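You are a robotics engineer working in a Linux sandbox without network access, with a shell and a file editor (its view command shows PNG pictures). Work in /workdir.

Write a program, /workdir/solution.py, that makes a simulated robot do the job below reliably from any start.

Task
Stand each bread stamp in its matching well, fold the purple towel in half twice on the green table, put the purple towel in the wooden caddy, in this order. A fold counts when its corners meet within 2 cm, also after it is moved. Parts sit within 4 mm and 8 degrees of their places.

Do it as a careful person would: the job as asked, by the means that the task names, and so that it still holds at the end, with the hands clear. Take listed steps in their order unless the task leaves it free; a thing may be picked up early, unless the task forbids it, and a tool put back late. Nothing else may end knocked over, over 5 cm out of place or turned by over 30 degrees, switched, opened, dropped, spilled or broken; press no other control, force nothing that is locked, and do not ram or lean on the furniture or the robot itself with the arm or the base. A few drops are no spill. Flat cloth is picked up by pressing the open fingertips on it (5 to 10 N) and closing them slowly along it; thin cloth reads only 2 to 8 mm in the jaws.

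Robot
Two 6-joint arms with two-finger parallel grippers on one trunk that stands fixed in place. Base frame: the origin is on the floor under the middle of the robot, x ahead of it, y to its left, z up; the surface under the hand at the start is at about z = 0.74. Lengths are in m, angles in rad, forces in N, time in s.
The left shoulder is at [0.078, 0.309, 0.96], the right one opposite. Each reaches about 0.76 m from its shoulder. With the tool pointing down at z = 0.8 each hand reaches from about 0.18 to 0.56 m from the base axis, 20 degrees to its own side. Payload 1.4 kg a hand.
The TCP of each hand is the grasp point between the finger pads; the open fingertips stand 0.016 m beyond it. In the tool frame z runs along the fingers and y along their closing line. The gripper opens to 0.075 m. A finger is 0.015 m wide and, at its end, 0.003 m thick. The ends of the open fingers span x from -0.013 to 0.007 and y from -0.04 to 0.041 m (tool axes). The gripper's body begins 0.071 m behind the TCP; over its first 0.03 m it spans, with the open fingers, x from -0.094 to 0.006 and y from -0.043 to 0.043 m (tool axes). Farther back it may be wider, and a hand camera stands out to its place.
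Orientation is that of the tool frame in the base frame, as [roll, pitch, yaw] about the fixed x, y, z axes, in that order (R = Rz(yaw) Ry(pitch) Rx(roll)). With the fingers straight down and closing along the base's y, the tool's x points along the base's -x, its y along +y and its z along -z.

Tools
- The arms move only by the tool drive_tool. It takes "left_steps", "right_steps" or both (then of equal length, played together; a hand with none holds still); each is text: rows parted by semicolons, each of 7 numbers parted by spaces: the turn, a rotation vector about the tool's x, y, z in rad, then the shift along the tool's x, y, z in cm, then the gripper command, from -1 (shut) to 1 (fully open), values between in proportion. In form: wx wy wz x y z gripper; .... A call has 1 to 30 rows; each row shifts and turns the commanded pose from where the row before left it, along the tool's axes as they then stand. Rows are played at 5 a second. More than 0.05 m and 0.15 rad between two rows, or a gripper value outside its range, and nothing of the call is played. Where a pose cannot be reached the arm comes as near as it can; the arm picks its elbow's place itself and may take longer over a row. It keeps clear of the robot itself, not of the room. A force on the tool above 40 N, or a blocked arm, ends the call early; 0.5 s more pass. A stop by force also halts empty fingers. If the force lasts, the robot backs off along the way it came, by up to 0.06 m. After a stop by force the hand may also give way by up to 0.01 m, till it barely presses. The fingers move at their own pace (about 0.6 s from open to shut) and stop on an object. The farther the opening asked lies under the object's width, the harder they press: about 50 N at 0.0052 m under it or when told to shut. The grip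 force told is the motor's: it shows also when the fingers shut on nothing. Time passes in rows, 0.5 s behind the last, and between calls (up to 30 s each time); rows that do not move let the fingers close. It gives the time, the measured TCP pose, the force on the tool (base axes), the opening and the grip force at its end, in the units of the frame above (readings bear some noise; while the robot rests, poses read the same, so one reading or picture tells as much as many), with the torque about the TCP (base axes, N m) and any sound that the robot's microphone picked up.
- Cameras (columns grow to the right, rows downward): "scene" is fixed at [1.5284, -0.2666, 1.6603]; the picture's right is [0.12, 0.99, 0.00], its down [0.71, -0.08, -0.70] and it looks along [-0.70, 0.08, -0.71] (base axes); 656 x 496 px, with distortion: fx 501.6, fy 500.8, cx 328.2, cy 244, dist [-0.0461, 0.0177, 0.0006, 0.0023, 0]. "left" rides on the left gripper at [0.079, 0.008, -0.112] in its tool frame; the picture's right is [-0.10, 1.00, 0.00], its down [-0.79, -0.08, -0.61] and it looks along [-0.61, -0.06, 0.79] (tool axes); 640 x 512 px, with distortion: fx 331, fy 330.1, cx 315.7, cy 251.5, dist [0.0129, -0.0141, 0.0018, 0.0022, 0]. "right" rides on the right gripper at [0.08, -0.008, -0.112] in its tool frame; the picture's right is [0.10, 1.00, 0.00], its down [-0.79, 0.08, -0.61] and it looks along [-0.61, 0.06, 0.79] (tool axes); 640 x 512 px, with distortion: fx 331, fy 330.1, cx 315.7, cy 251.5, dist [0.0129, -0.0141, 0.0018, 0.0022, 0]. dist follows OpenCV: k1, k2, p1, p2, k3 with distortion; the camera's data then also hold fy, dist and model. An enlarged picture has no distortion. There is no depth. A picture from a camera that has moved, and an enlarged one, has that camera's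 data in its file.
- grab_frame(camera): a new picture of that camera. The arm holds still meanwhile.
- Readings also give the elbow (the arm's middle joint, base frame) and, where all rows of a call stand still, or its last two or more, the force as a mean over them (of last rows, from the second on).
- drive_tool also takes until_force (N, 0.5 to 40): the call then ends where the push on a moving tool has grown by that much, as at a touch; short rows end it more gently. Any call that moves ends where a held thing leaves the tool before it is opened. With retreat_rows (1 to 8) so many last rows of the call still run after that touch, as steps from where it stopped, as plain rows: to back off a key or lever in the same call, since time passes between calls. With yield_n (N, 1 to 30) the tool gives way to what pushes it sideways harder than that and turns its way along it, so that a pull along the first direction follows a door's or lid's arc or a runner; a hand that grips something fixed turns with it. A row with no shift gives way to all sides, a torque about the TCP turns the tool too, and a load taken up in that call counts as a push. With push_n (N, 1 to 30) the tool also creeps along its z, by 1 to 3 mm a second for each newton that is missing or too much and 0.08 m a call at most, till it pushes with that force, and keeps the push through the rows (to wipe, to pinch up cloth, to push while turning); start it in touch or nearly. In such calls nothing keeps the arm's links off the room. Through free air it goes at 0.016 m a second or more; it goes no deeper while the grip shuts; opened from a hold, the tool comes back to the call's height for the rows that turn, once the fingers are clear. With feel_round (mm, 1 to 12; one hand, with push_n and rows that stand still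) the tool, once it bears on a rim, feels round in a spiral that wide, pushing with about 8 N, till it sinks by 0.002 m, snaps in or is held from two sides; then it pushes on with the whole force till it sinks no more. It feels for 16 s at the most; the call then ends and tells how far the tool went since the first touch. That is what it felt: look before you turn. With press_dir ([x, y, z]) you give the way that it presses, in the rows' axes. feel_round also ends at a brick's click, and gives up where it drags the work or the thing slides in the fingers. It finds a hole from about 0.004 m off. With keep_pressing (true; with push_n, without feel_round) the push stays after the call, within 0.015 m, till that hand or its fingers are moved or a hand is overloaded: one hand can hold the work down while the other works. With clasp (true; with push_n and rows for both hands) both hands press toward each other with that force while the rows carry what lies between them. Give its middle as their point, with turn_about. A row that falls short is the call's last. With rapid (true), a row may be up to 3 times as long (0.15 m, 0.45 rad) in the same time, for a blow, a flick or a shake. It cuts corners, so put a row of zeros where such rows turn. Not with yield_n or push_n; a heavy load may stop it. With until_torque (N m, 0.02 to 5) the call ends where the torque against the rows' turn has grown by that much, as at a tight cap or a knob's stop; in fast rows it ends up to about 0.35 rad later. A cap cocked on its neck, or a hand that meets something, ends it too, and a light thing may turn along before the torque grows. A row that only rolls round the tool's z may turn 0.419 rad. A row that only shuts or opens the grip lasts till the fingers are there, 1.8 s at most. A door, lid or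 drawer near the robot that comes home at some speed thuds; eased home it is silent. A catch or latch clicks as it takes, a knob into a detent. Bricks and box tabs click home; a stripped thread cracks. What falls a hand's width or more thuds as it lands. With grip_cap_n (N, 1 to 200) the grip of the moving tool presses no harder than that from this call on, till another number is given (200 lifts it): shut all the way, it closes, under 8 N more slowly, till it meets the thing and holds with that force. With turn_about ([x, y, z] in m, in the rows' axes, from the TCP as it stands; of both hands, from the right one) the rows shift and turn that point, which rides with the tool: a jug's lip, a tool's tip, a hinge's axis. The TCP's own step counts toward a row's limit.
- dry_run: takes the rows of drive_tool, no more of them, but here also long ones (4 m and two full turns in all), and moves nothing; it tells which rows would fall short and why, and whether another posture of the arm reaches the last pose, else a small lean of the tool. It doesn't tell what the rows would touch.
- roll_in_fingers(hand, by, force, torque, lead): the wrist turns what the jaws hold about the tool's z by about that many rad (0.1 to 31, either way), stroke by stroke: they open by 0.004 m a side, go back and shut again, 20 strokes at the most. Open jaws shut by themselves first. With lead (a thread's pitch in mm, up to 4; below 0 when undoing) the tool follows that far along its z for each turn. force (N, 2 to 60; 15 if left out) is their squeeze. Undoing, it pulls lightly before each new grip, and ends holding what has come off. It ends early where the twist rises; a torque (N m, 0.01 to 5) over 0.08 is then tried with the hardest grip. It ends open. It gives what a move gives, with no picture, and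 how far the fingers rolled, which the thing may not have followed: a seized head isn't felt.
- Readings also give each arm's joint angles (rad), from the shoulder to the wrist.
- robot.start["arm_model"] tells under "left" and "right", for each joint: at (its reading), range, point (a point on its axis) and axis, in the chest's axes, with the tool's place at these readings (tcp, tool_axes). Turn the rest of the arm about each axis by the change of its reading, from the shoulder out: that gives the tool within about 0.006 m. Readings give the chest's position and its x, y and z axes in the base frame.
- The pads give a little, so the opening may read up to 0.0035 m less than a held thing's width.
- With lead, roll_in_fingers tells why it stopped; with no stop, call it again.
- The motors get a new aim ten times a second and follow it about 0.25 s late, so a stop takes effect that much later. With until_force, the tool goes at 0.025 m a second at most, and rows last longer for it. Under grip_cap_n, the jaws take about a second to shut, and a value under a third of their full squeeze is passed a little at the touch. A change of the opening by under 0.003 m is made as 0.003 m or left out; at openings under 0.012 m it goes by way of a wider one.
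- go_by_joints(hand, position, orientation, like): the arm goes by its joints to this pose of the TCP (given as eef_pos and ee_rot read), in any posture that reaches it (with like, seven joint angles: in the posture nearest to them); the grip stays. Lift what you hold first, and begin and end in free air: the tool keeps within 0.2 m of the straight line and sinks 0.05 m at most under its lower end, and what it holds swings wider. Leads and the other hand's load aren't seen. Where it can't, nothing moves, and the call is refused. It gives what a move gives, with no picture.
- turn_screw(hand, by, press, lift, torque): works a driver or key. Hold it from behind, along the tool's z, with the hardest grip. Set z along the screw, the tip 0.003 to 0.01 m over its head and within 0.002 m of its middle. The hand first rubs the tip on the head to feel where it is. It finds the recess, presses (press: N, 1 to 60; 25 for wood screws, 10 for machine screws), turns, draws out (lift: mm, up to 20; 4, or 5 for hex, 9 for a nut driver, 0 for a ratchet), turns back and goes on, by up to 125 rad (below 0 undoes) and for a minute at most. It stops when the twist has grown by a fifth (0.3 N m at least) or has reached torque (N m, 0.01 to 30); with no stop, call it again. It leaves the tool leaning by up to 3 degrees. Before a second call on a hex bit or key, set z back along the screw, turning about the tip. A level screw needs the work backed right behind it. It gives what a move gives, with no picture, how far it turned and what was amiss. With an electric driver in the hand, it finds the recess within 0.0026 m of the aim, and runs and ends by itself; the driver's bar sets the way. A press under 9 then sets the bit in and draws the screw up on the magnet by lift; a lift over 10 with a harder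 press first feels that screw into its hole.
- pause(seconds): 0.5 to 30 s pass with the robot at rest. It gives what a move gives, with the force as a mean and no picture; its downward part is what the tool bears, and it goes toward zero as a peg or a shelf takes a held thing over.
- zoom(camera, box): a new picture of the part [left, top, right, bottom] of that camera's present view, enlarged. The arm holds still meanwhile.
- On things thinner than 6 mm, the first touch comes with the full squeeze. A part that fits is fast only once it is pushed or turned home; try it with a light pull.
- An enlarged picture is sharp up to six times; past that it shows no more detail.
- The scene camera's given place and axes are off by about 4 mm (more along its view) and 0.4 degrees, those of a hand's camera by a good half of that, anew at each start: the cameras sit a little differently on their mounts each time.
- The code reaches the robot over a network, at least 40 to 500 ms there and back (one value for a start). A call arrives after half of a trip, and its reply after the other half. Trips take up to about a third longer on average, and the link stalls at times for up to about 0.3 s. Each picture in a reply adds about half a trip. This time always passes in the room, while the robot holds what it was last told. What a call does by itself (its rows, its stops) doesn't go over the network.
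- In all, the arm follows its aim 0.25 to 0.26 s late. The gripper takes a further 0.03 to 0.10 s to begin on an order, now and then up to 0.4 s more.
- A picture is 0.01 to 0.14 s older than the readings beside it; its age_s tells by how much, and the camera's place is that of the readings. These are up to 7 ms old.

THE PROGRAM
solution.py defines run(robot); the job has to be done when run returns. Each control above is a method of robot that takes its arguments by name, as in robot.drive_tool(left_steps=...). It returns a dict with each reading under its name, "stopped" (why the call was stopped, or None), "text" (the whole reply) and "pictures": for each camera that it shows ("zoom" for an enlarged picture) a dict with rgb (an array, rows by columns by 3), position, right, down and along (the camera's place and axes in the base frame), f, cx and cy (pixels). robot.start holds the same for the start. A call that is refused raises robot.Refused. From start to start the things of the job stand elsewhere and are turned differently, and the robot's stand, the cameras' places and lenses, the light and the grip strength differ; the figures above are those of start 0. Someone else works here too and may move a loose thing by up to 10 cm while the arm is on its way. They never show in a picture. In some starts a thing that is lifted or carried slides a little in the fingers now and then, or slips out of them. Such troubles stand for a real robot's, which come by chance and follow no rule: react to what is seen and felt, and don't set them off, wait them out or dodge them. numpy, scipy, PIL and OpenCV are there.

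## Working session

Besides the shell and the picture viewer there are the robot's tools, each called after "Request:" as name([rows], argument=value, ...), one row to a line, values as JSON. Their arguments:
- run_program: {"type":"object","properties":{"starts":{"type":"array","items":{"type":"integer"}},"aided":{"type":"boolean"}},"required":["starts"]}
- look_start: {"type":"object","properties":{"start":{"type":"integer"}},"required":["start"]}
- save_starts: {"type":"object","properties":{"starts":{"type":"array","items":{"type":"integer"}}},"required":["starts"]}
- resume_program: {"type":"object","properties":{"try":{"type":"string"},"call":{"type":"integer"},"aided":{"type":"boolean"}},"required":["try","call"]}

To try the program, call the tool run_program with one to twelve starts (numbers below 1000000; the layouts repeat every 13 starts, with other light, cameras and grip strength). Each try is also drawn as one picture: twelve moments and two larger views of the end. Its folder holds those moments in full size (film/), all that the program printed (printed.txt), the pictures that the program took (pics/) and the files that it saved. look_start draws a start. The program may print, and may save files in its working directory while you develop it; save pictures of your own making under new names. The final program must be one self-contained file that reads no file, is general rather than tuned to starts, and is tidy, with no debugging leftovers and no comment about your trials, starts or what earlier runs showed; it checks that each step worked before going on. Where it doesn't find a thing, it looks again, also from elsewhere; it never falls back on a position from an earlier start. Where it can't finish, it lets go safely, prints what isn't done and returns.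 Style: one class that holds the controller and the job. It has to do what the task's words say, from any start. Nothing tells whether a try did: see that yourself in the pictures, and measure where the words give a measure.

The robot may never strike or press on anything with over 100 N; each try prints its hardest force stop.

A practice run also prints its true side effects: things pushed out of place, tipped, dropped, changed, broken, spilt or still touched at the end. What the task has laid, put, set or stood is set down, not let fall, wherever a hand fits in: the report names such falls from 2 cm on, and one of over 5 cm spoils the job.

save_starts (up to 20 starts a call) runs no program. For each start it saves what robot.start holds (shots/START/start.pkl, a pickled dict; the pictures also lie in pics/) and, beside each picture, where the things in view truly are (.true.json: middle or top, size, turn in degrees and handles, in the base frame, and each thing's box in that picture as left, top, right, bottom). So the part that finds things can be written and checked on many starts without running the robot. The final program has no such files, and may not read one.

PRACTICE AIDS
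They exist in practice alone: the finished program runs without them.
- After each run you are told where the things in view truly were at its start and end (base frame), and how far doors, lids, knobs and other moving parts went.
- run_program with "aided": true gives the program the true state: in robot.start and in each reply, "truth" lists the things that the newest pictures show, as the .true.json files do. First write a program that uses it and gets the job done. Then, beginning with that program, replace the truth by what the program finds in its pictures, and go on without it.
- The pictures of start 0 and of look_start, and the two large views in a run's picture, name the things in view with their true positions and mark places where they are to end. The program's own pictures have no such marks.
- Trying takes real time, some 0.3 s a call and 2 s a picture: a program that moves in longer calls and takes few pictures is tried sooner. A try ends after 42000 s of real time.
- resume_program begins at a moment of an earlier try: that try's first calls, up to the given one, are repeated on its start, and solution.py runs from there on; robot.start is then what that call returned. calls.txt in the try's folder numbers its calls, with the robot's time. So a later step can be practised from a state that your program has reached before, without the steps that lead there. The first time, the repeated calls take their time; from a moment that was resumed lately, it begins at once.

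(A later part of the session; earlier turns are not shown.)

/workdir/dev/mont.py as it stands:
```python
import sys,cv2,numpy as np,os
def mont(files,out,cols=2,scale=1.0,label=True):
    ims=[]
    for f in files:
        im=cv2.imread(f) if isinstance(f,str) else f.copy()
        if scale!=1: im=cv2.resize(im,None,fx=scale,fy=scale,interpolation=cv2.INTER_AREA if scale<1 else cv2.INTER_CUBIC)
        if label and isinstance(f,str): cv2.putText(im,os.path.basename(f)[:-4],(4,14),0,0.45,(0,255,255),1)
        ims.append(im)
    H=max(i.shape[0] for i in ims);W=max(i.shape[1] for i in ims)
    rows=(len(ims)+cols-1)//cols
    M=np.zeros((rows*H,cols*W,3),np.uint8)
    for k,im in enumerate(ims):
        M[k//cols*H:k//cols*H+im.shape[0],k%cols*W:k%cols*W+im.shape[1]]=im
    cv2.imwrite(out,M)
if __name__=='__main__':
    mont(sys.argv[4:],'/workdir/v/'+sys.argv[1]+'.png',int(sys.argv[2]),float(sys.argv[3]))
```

View /workdir/v/a.png

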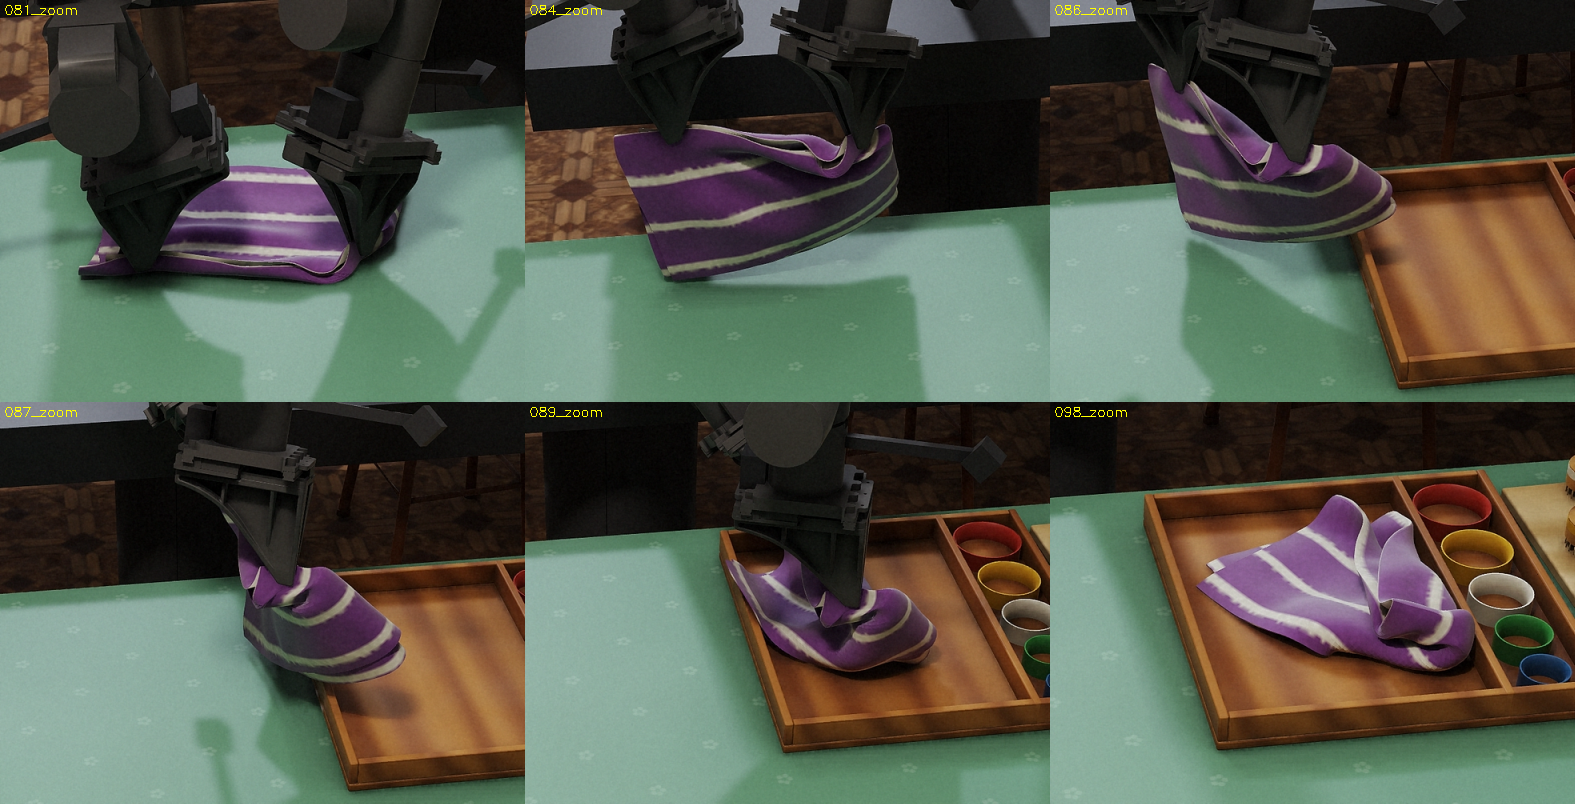

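```bash
cd /workdir; ls; ls src; wc -l src/*.py; cat src/build.sh; cat src/last.sh
```

```text
dev
pics
runs
shots
solution.py
src
start0
v
a_head.py
b_job.py
build.sh
c_towel.py
dev_tail.py
e1.py
e10.py
e11.py
e12.py
e13.py
e14.py
e15.py
e16.py
e17.py
e18.py
e19.py
e2.py
e20.py
e21.py
e22.py
e23.py
e24.py
e25.py
e26.py
e27.py
e28.py
e29.py
e3.py
e30.py
e31.py
e32.py
e33.py
e4.py
e5.py
e6.py
e7.py
e8.py
e9.py
last.sh
  474 src/a_head.py
  185 src/b_job.py
   56 src/c_towel.py
   91 src/dev_tail.py
   14 src/e1.py
   12 src/e10.py
   17 src/e11.py
   11 src/e12.py
   13 src/e13.py
   20 src/e14.py
   17 src/e15.py
   35 src/e16.py
   26 src/e17.py
   16 src/e18.py
   14 src/e19.py
   26 src/e2.py
    7 src/e20.py
   21 src/e21.py
   15 src/e22.py
   13 src/e23.py
   18 src/e24.py
   10 src/e25.py
   17 src/e26.py
    9 src/e27.py
   15 src/e28.py
   18 src/e29.py
   30 src/e3.py
   13 src/e30.py
   10 src/e31.py
   25 src/e32.py
   33 src/e33.py
   20 src/e4.py
   21 src/e5.py
   23 src/e6.py
   33 src/e7.py
   14 src/e8.py
   29 src/e9.py
 1421 total
#!/bin/sh
# build.sh experiment.py
cd /workdir/src; cat a_head.py b_job.py $(ls c_*.py 2>/dev/null) dev_tail.py "$1" > ../solution.py; python -c "import ast;ast.parse(open('../solution.py').read())"
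#!/bin/sh
# last.sh N cols scale
cd /workdir; date; d=$(ls -d runs/* | tail -1); echo $d $(ls $d | grep pkl) last call $(tail -n 1 $d/calls.txt); cat $d/log.txt; grep -A12 Traceback $d/printed.txt; python dev/mont.py a ${2:-3} ${3:-0.8} $(ls $d/pics/*.png | tail -${1:-6})
```

```bash
cd /workdir/src; cat a_head.py
```

```text
"""Stands five bread stamps in their wells, folds a towel twice and lays it in the caddy.

Things are found by fitting their known shapes to the pictures. The caddy also serves as the
target against which the scene camera and the joints of both arms are calibrated.
Lengths are in m and angles in rad, in the base frame unless a comment says otherwise.
"""
from collections import namedtuple
from itertools import permutations, product
from types import SimpleNamespace as Record

import cv2
import numpy as np
from scipy.optimize import least_squares
from scipy.spatial.transform import Rotation

X, Y, Z = np.eye(3)
TABLE_Z = 0.74

LEFT, RIGHT = "left", "right"
SIDE = {LEFT: 1, RIGHT: -1}
JOINT_RANGE = np.array([[-2.58, 3.01], [-1.53, 2.05], [0.04, 3.05], [-1.53, 1.53], [0.04, 3.1], [-2.05, 2.05]])
JOINT_STIFFNESS = np.array([80, 80, 80, 10, 10, 10])  # N m per rad
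UPPER_ARM, FOREARM = 0.264, np.array([0.245, 0, 0.06])
WRIST_TO_TCP = np.array([0.044, 0, 0.1663])
FINGERTIP = np.array([-0.003, 0, 0.016])
FULL_OPENING = 0.075

# The five stamps and their wells go by their colours, from the largest to the smallest.
RED, YELLOW, WHITE, GREEN, BLUE, WOOD, TABLE, BOARD, GREY, PURPLE = range(10)
STAMP_NAMES = ("largest", "large", "medium", "small", "smallest")
HEAD_RADIUS = np.array([0.027, 0.0235, 0.02, 0.017, 0.014])
WELLS = np.array([[x, 0.101, 0.008] for x in (-0.1034, -0.0388, 0.0188, 0.0704, 0.1165)])
TOWEL_WIDTH, TOWEL_LENGTH = 0.317, 0.46

# Each colour as a chain of regressions on g = log(green), r = log(red) - g and b = log(blue) - g:
# mean and spread of g; mean, slope on g and spread of r; mean, slopes on g and r, spread of b.
COLOURS = np.float32([
    [3.48, 0.45, 1.30, -0.25, 0.15, -0.37, 0.08, -0.09, 0.12],
    [4.52, 0.45, 0.42, -0.28, 0.07, -1.43, -0.38, -1.64, 0.19],
    [4.89, 0.33, 0.11, -0.16, 0.05, -0.18, 0.00, -1.04, 0.05],
    [4.24, 0.45, -0.67, -0.19, 0.19, -0.85, 0.05, 0.16, 0.12],
    [3.81, 0.45, -0.37, -0.12, 0.17, 0.34, -0.07, -0.52, 0.08],
    [4.71, 0.40, 0.38, -0.33, 0.07, -0.67, -0.10, -1.12, 0.17],
    [5.05, 0.35, -0.25, 0.20, 0.08, -0.21, 0.15, 0.00, 0.07],
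    [5.12, 0.22, 0.15, -0.22, 0.04, -0.37, 0.10, -1.57, 0.05],
    [3.65, 0.42, 0.06, 0.01, 0.07, -0.13, 0.05, -0.06, 0.09],
    [4.55, 0.45, 0.44, -0.35, 0.11, 0.40, -0.10, 0.59, 0.08]])


# A stage of a move: the TCP's pose, the jaws' opening, a downward push in N and the least number of
# rows to take for it. What is None stays as it was.
Step = namedtuple("Step", "position axes opening push rows", defaults=[None] * 5)


class Trouble(Exception):
    """A step did not go as planned."""


# ---------------------------------------------------------------- geometry and kinematics

def turn(vector):
    return cv2.Rodrigues(np.asarray(vector, float))[0]


def turn_between(start, end):
    """The rotation vector, in the axes of start, that leads to end."""
    return Rotation.from_matrix(start.T @ end).as_rotvec()


def unit(vector):
    return vector / np.linalg.norm(vector, axis=-1, keepdims=True)


def heading(vector):
    return np.arctan2(vector[1], vector[0])


def level(angle):
    return np.array([np.cos(angle), np.sin(angle), 0])


def flat(point):
    return np.array([point[0], point[1], TABLE_Z])


def tool_axes(azimuth, tilt, roll=0.0):
    """Fingers down, then tilted to point toward the azimuth, then rolled about themselves."""
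    return turn(azimuth * Z) @ turn(-tilt * Y) @ np.diag([-1.0, 1, -1]) @ turn(roll * Z)


def fingertips(position, axes):
    return position + axes @ FINGERTIP


def tips_at(point, axes, *rest, **named):
    """The step that brings the middle of the fingertips to a point."""
    return Step(point - axes @ FINGERTIP, axes, *rest, **named)


def between(start, end, part):
    position, opening, push = (old + part * (new - old) for old, new in
                               ((start.position, end.position), (start.opening, end.opening), (start.push, end.push)))
    return Step(position, start.axes @ turn(part * turn_between(start.axes, end.axes)), opening, push)


def shoulder(hand):
    return np.array([0.06, 0.3 * SIDE[hand], 0.96])


def pose_of(hand, q):
    """The position and axes of the TCP at these joint angles."""
    side = SIDE[hand]
    axes = turn(-side * q[0] * Z)
    position = shoulder(hand) + axes @ (0.02 * X)
    for angle, link in ((q[1], UPPER_ARM * Z), (q[2] - np.pi / 2, FOREARM), (q[3], 0.074 * X)):
        axes = axes @ turn(angle * Y)
        position = position + axes @ link
    axes = axes @ turn(side * (q[4] - np.pi / 2) * Z) @ turn(-side * q[5] * X) @ turn(np.pi / 2 * Y)
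    return position + axes @ WRIST_TO_TCP, axes


def joints_of(hand, position, axes):
    """The joint angles for a pose, and the room they leave to their limits (below 0: out of reach)."""
    wrist = position - axes @ WRIST_TO_TCP - shoulder(hand)
    azimuth = heading(wrist)
    local = turn(-azimuth * Z) @ axes
    lean = np.arcsin(np.clip(local[1, 2], -1, 1))
    pitch = (np.arctan2(-local[2, 2], local[0, 2]) + np.pi / 2) % (2 * np.pi) - np.pi / 2
    rest = (turn(pitch * Y) @ turn(lean * Z)).T @ local
    out = np.hypot(*wrist[:2]) - 0.02 - 0.074 * np.cos(pitch)
    up = wrist[2] + 0.074 * np.sin(pitch)
    span, fore = np.hypot(out, up), np.linalg.norm(FOREARM)
    bend = np.arccos(np.clip((span ** 2 - UPPER_ARM ** 2 - fore ** 2) / (2 * UPPER_ARM * fore), -1, 1))
    lift = np.arctan2(out, up) - np.arctan2(fore * np.sin(bend), UPPER_ARM + fore * np.cos(bend))
    elbow = bend + np.arctan2(FOREARM[2], FOREARM[0])
    side = SIDE[hand]
    q = np.array([-side * azimuth, lift, elbow, pitch - lift - elbow + np.pi / 2, np.pi / 2 + side * lean,
                  -side * np.arctan2(rest[2, 1], rest[1, 1])])
    return q, min(10 * (UPPER_ARM + fore - span), *(q - JOINT_RANGE[:, 0]), *(JOINT_RANGE[:, 1] - q))


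# ---------------------------------------------------------------- shapes
# A body has axes R and an origin t. It consists of cones (x, y, r0, z0, r1, z1, colour) around
# its z and of boxes (two corners, colour). Colour -1 marks a surface of no definite colour.

def lathe(x, y, profile, colours):
    return [(x, y, *profile[i], *profile[i + 1], colour) for i, colour in enumerate(colours)]


def caddy_body(axes, origin):
    cones = []
    for kind, ((x, y, floor), r) in enumerate(zip(WELLS, HEAD_RADIUS)):
        ring = [(r + 0.0043, floor), (r + 0.0043, 0.0246), (r + 0.003, 0.0247), (r + 0.0005, floor)]
        cones += lathe(x, y, ring, [kind] * 3)
    x, y, wall, floor, top = 0.1448, 0.14, 0.0065, 0.008, 0.0288
    boxes = [(-x, -y, 0, x, y, floor, WOOD)]
    boxes += [(-x, at, floor, x, at + wall, top, WOOD) for at in (-y, 0.062, y - wall)]
    boxes += [(at, -y, floor, at + wall, y, top, WOOD) for at in (-x, x - wall)]
    return Record(R=axes, t=origin, cones=np.array(cones), boxes=np.array(boxes))


def board_body(axes, origin):
    return Record(R=axes, t=origin, cones=np.zeros((0, 7)), boxes=np.array([[-0.16, -0.04, 0, 0.16, 0.04, 0.01, BOARD]]))


def stamp_body(kind, axes, origin):
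    r = HEAD_RADIUS[kind]
    profile = [(0, 0), (r - 0.002, 0.0001), (r - 0.002, 0.0099), (r, 0.01), (r, 0.0183), (r, 0.0256), (r, 0.0262),
               (0.0086, 0.036), (0.0132, 0.0697), (0.0124, 0.0864), (0.0067, 0.092), (0, 0.0921)]
    cones = lathe(0, 0, profile, [-1, -1, -1, WOOD, kind] + [WOOD] * 6)
    return Record(R=axes, t=origin, cones=np.array(cones), boxes=np.zeros((0, 7)), kind=kind)


def placed(body, points):
    return points @ body.R.T + body.t


# ---------------------------------------------------------------- pictures

def make_view(picture):
    """An undistorted picture with its camera (K, R, t) and each pixel's chance of each colour."""
    matrix = np.array([[picture["f"], 0, picture["cx"]], [0, picture.get("fy", picture["f"]), picture["cy"]], [0, 0, 1]])
    rgb = picture["rgb"]
    if picture.get("dist") is not None:
        rgb = cv2.undistort(rgb, matrix, np.array(picture["dist"], float))
    image = cv2.GaussianBlur(rgb.astype(np.float32), (0, 0), 0.7)
    axes = Rotation.from_matrix(np.stack([picture[name] for name in ("right", "down", "along")], 1)).as_matrix()
    return Record(image=image, chance=colour_chances(image), K=matrix, R=axes, t=np.array(picture["position"], float))


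def colour_chances(image):
    """How well each pixel suits each colour, from 0 to 1, after balancing the picture on the table's green."""
    red, green, blue = cv2.split(np.log(image + 6))
    tones = np.array([green, red - green, blue - green])
    table = (tones[0] > 4.3) & (tones[1] < -0.1) & (abs(tones[2] + 0.2) < 0.25)
    if table.mean() > 0.03:
        tones -= 0.7 * (np.median(tones[:, table], axis=1) - COLOURS[TABLE, [0, 2, 5]])[:, None, None]
    chance = []
    for g0, g_spread, r0, r_on_g, r_spread, b0, b_on_g, b_on_r, b_spread in COLOURS:
        g, r, b = tones[0] - g0, tones[1] - r0, tones[2] - b0
        miss = (g / g_spread) ** 2 + ((r - r_on_g * g) / r_spread) ** 2 + ((b - b_on_g * g - b_on_r * r) / b_spread) ** 2
        chance.append((1 + miss / 8) ** -4.5 / (g_spread * r_spread * b_spread) ** 0.7)
    chance = np.array(chance) / sum(chance) * np.clip((image.max(2) - 8) / 20, 0, 1)
    chance[WOOD] += 0.3 * (chance[WHITE] + chance[BOARD] + chance[YELLOW])
    return chance


def project(view, points):
    seen = (points - view.t) @ view.R @ view.K.T
    return seen[..., :2] / np.maximum(seen[..., 2:], 1e-3)


def rays(view, pixels):
    return np.concatenate([pixels, np.ones_like(pixels[..., :1])], -1) @ np.linalg.inv(view.K).T @ view.R.T


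def on_level(view, pixels, height):
    ray = rays(view, pixels)
    return view.t + ray * (height - view.t[2]) / np.minimum(ray[..., 2:], -1e-6)


def chance_at(view, colour, pixels):
    """The chance of a colour at these pixels; 0 outside the picture."""
    height, width = view.image.shape[:2]
    x, y = np.moveaxis(np.rint(pixels).astype(int), -1, 0)
    return view.chance[colour, y.clip(0, height - 1), x.clip(0, width - 1)] * ((x >= 0) & (x < width) & (y >= 0) & (y < height))


def cast(view, pixels, bodies):
    """Depth, colour and body index (-1: the table) of what these pixels should show."""
    ray = rays(view, pixels)
    depth = (TABLE_Z - view.t[2]) / np.minimum(ray[:, 2], -1e-6)
    colour, owner = np.full(len(ray), TABLE), np.full(len(ray), -1)
    for index, body in enumerate(bodies):
        eye, way = (view.t - body.t) @ body.R, ray @ body.R + 1e-12
        wx, wy, wz = way.T[:, :, None]
        x, y, r0, z0, r1, z1, colours = body.cones.T
        slope = (r1 - r0) / (z1 - z0)
        dx, dy, radius = eye[0] - x, eye[1] - y, r0 + slope * (eye[2] - z0)
        a, b = wx ** 2 + wy ** 2 - (slope * wz) ** 2, dx * wx + dy * wy - radius * slope * wz
        root = b * b - a * (dx ** 2 + dy ** 2 - radius ** 2)
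        hits = (np.array([-1, 1])[:, None, None] * np.sqrt(abs(root)) - b) / a
        part = (eye[2] + hits * wz - z0) / (z1 - z0)
        hits = np.where((root > 0) & (part >= 0) & (part <= 1) & (hits > 0), hits, np.inf).min(0)
        low, high = (body.boxes[:, :3] - eye) / way[:, None], (body.boxes[:, 3:6] - eye) / way[:, None]
        enter, leave = np.minimum(low, high).max(2), np.maximum(low, high).min(2)
        hits = np.hstack([hits, np.where((enter < leave) & (enter > 0), enter, np.inf)])
        nearer = hits.min(1) < depth
        depth[nearer], owner[nearer] = hits.min(1)[nearer], index
        colour[nearer] = np.r_[colours, body.boxes[:, 6]][hits.argmin(1)[nearer]]
    return depth, colour, owner


def outline(view, body):
    """Points on a body's rims, level edges and silhouette, and their tangents, in its own frame."""
    eye = (view.t - body.t) @ body.R
    gap = 4 * max(np.linalg.norm(eye), 0.15) / view.K[0, 0]
    points, tangents, lines = [], [], []
    for x, y, r0, z0, r1, z1, _ in body.cones:
        middle = np.array([x, y, 0])
        for radius, z in [(r0, z0), (r1, z1)] if z1 < z0 else [(r0, z0)]:
            angles = np.linspace(0, 2 * np.pi, int(2 * np.pi * radius / gap), endpoint=False)
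            around = np.c_[np.cos(angles), np.sin(angles), 0 * angles]
            points.append(middle + radius * around + z * Z)
            tangents.append(np.cross(Z, around))
        grazing = (r0 + (r1 - r0) * (eye[2] - z0) / (z1 - z0)) / np.hypot(eye[0] - x, eye[1] - y)
        if abs(grazing) < 1 and abs(z1 - z0) > 0.002:
            for angle in heading(eye - middle) + np.array([1, -1]) * np.arccos(grazing):
                lines.append((middle + r0 * level(angle) + z0 * Z, middle + r1 * level(angle) + z1 * Z))
    for x0, y0, z0, x1, y1, z1, _ in body.boxes:
        for z in (z0, z1):
            corners = np.array([[x0, y0, z], [x1, y0, z], [x1, y1, z], [x0, y1, z]])
            lines += zip(corners, np.roll(corners, 1, 0))
    for start, end in lines:
        count = max(1, int(np.linalg.norm(end - start) / gap))
        points.append(start + (np.arange(count)[:, None] + 0.5) / count * (end - start))
        tangents.append(np.tile(unit(end - start), (count, 1)))
    return np.vstack(points), np.vstack(tangents)


def expected_edges(view, body, others):
    """The outline points that should show as a change from one colour to another."""
    points, tangents = outline(view, body)
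    pixels = project(view, placed(body, points))
    normals = unit((project(view, placed(body, points + 1e-4 * tangents)) - pixels) @ [[0, 1], [-1, 0]] + 1e-12)
    distance = (placed(body, points) - view.t) @ view.R[:, 2]
    keep = (pixels > 4).all(1) & (pixels < np.array(view.image.shape[1::-1]) - 5).all(1) & (distance > 0.02)
    points, pixels, normals, distance = points[keep], pixels[keep], normals[keep], distance[keep]
    probes = np.vstack([pixels + step * normals for step in (-2, -0.15, 0.15, 2)])
    depth, colour, owner = (found.reshape(4, -1) for found in cast(view, probes, [body, *others]))
    unhidden = depth[1:3].min(0) > distance - 0.002 - 0.004 * (depth[1:3].max(0) > distance + 0.004)
    keep = (colour[1] != colour[2]) & (colour[0] == colour[1]) & (colour[2] == colour[3]) & (colour.min(0) >= 0)
    keep &= unhidden & (owner[1:3] == 0).any(0)
    return Record(view=view, points=points[keep], pixels=pixels[keep], normals=normals[keep],
                  before=colour[1][keep], after=colour[2][keep])


def match_edges(edges, reach):
    """Where, within reach pixels along its normal, each expected edge is seen, and how surely."""
    view, steps = edges.view, np.arange(-reach - 3, reach + 3.01, 0.5)
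    line = (edges.pixels[:, None] + steps[:, None] * edges.normals[:, None]).astype(np.float32)
    before, after = chance_at(view, edges.before[:, None], line), chance_at(view, edges.after[:, None], line)
    fit = np.sqrt(np.maximum(before[:, :-12], before[:, 2:-10]) * np.maximum(after[:, 12:], after[:, 10:-2]))
    shade = np.sqrt(cv2.remap(view.image, line, None, cv2.INTER_LINEAR, borderMode=cv2.BORDER_REPLICATE) + 4)
    change = shade[:, 7:-5] - shade[:, 5:-7]
    change = np.linalg.norm(change - 0.6 * change.mean(2, keepdims=True), axis=2)
    steps, rows, around = steps[6:-6], np.arange(len(line)), np.array([[-1], [0], [1]])
    best = (fit * np.sqrt(change) * (1 - 0.3 * (steps / reach) ** 2)).argmax(1).clip(1, len(steps) - 2)
    for _ in range(2):
        best = (best + change[rows, best + around].argmax(0) - 1).clip(1, len(steps) - 2)
    low, peak, high = change[rows, best + around]
    offset = steps[best] + 0.5 * np.clip(0.5 * (low - high) / np.minimum(low - 2 * peak + high, -1e-6), -0.5, 0.5)
    edges.found = edges.pixels + offset[:, None] * edges.normals
    edges.weight = np.clip((fit[rows, best] - 0.15) / 0.4, 0, 1)
    return edges


def best_shift(view, body, reach, others=()):
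    """The shift of the whole outline that suits the colours best, and its score from 0 to 1."""
    edges = expected_edges(view, body, others)
    if not len(edges.points):
        return np.zeros(2), 0.0
    some = slice(None, None, len(edges.points) // 200 + 1)
    steps = np.arange(-reach, reach + 1, 2)
    shifts = np.array(list(product(steps, steps)))[:, None]
    pixels, across = edges.pixels[some] + shifts, 3 * edges.normals[some]
    score = np.sqrt(chance_at(view, edges.before[some], pixels - across) * chance_at(view, edges.after[some], pixels + across)).mean(1)
    return shifts[score.argmax(), 0], score.max()


def align(views, body, put, start, spread, reaches, others=()):
    """Fits the values with which put() places a body or a camera so that the body's edges lie as seen."""
    values = start = np.array(start, float)
    for reach in reaches:
        put(values)
        edges = [expected_edges(view, body, others) for view in views]
        edges = [match_edges(one, reach) for one in edges if len(one.points) > 3]
        if not edges:
            return Record(values=values, count=0, share=0.0, certainty=np.zeros((len(start), len(start))))
        weight, scale = np.concatenate([one.weight for one in edges]), max(0.5, reach / 4)

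        def misses(trial):
            put(trial)
            return np.concatenate([((project(e.view, placed(body, e.points)) - e.found) * e.normals).sum(1) for e in edges])

        def residuals(trial):
            miss = misses(trial)
            return np.r_[weight * np.sign(miss) * scale * np.sqrt(np.log1p((miss / scale) ** 2)), (trial - start) / spread]

        solution = least_squares(residuals, values, x_scale=0.01, max_nfev=15)
        values = solution.x
    good = (weight > 0.5) & (abs(misses(values)) < 1.2)
    return Record(values=values, count=good.sum(), share=good.mean(), certainty=solution.jac.T @ solution.jac)


def align_camera(view, body, reach, spread=(0.1, 0.02), others=()):
    """Moves a view's camera to where it sees the body as the picture does."""
    axes, origin = view.R, view.t

    def put(values):
        view.R, view.t = axes @ turn(values[:3]), origin + values[3:]

    shift = best_shift(view, body, reach, others)[0] / view.K[0, 0]
    return align([view], body, put, [shift[1], -shift[0], 0, 0, 0, 0], np.repeat(spread, 3), (14, 8, 4, 2), others)


def align_flat(views, body, reaches=(14, 8, 4, 2), others=()):
    """Slides and turns a body on the table to where the views show it."""
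    axes, origin = body.R, body.t

    def put(values):
        body.R, body.t = turn(values[2] * Z) @ axes, origin + [values[0], values[1], 0]

    return align(views, body, put, np.zeros(3), np.array([0.05, 0.05, 0.3]), reaches, others)


def find_rectangle(view, colours, half, height):
    """Turn and place of the rectangle of these colours and half size that is best ringed by the table."""
    grid = np.stack(np.meshgrid(np.arange(0.1, 1.1, 0.01), np.arange(-0.8, 0.9, 0.01), [height], indexing="ij"), -1)[:, :, 0]
    pixels = project(view, grid)
    inside, outside = sum(chance_at(view, one, pixels) for one in colours).clip(0, 1), chance_at(view, TABLE, pixels)
    cells = np.stack(np.meshgrid(*[np.arange(-26, 27) * 0.01] * 2, indexing="ij"), -1)
    best = []
    for angle in np.radians(np.arange(-90, 90, 4)):
        beyond = (abs(cells @ turn(angle * Z)[:2, :2]) - half).max(-1)
        masks = np.float32([beyond < 0, (beyond > 0.01) & (beyond < 0.03)])
        score = sum(cv2.filter2D(seen, -1, mask / mask.sum(), borderType=cv2.BORDER_CONSTANT) for seen, mask in zip((inside, outside), masks))
        best.append((score.max(), angle, score.argmax()))
    _, angle, index = max(best)
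    return turn(angle * Z), np.append(grid.reshape(-1, 3)[index, :2], TABLE_Z)



def mount_error(views):
    """How far a hand's camera sits beside its told place, going by the open fingertips in its pictures."""
    finger = np.min([view.chance[GREY] + 1 - np.clip((view.image.max(2) - 8) / 20, 0, 1) for view in views], 0) > 0.5
    camera = Record(K=views[0].K, R=views[0].mount[0], t=views[0].mount[1])
    expected, seen = project(camera, np.array([[0.004, side * 0.04, 0.016] for side in (1, -1)])), []
    for column, row in expected.astype(int) - 20:
        rows, columns = np.nonzero(largest_patch(finger[row:row + 40, column:column + 40]))
        if len(rows) < 30 or rows.min() == 0:
            return np.zeros(3)
        seen.append([column + columns[rows < rows.min() + 3].mean(), row + rows.min() - 0.5])
    return camera.R[:, :2] @ (expected - seen).mean(0) * np.linalg.norm(camera.t - FINGERTIP) / camera.K[0, 0]


def largest_patch(mask):
    count, labels, stats, _ = cv2.connectedComponentsWithStats(mask.astype(np.uint8))
    return labels == 1 + stats[1:, cv2.CC_STAT_AREA].argmax() if count > 1 else mask


def table_grid(middle, half, cell, height=0.002):
    """Points in rows along y and columns along x around a point of the table."""
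    xs, ys = (at + cell * np.arange(-round(reach / cell), round(reach / cell) + 1) for at, reach in zip(middle, half))
    return np.stack(np.meshgrid(xs, ys, [TABLE_Z + height], indexing="ij"), -1)[:, :, 0]


def from_above(view, grid):
    """The chances of the towel's ground, of its stripes and of the table at the points of a grid."""
    pixels = project(view, grid).astype(np.float32)
    layers = view.chance[PURPLE], view.chance[WHITE] + view.chance[BOARD], view.chance[TABLE]
    return np.stack([cv2.remap(layer.astype(np.float32), pixels, None, cv2.INTER_LINEAR) for layer in layers], -1)


def near_right_corner(view, point):
    """The corner of the table that is nearest to the robot and on its right."""
    grid = table_grid(point, (0.4, 0.9), 0.002, 0)
    seen = from_above(view, grid)
    top = largest_patch(cv2.morphologyEx(np.uint8(seen[..., 0] + seen[..., 2] > 0.5), cv2.MORPH_CLOSE, np.ones((9, 1))))
    near, right = grid[top.argmax(0)[top.any(0)], 0, 0], grid[0, top.argmax(1)[top.any(1)], 1]
    return flat([np.percentile(near, 30), np.median(right)])


def towel_points(view, middle, height=0.002):
    """The points of a 1 mm grid around a place at which the view shows the towel."""
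    grid = table_grid(middle, (0.35, 0.4), 0.001, height)
    seen = from_above(view, grid)
    purple = cv2.morphologyEx(np.uint8(seen[..., 0] > 0.5), cv2.MORPH_OPEN, np.ones((3, 3))) * (grid[..., 0] > 0.2)
    near = cv2.dilate(purple, cv2.getStructuringElement(cv2.MORPH_ELLIPSE, (29, 29)))
    cloth = near * (seen[..., 0] + seen[..., 1] > 0.5)
    return grid[largest_patch(cv2.morphologyEx(cv2.morphologyEx(cloth, cv2.MORPH_CLOSE, np.ones((5, 5))), cv2.MORPH_OPEN, np.ones((3, 3))))]


def corner_of(points, way):
    """The corner of a patch of points that lies farthest along a diagonal way."""
    reach = points @ unit(way)
    return flat(points[reach > reach.max() - 0.003].mean(0) + 0.003 * unit(way))


def border_of(points, through, way, half=0.015):
    """Where a patch of points ends along a way, going by a band around the line through a point."""
    along, beside = (points - through) @ way, (points - through) @ np.cross(Z, way)
    lanes = [along[abs(beside - at) < 0.001] for at in np.arange(-half, half, 0.002)]
    ends = [lane.max() for lane in lanes if len(lane)]
    if len(ends) < len(lanes) / 2:
        raise Trouble("an edge is not seen where it should be")
    return flat(through + np.median(ends) * way)


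def table_points(view, middle):
    """The points of a 1 mm grid around a place at which the view shows the bare table."""
    grid = table_grid(middle, (0.08, 0.08), 0.001, 0)
    return grid[largest_patch(cv2.morphologyEx(np.uint8(from_above(view, grid)[..., 2] > 0.5), cv2.MORPH_OPEN, np.ones((3, 3))))]


def cloth_shift(close_view, view, point):
    """How far the cloth around a point lies, in a close view, from where another view has it."""
    close, wide = from_above(close_view, table_grid(point, (0.08, 0.08), 0.001)), from_above(view, table_grid(point, (0.1, 0.1), 0.001))
    close, wide = (cv2.GaussianBlur(seen, (0, 0), 1.5) for seen in (close, wide))
    both = cv2.matchTemplate(wide.sum(2), close.sum(2), cv2.TM_CCORR)
    score = cv2.matchTemplate(wide, close, cv2.TM_CCORR) / np.maximum(both, 500)
    shifts = table_grid(np.zeros(2), (0.02, 0.02), 0.001)[..., :2]
    best = np.unravel_index((score - 15 * (shifts ** 2).sum(2)).argmax(), score.shape)
    return np.append(-shifts[best], 0), score[best]
```

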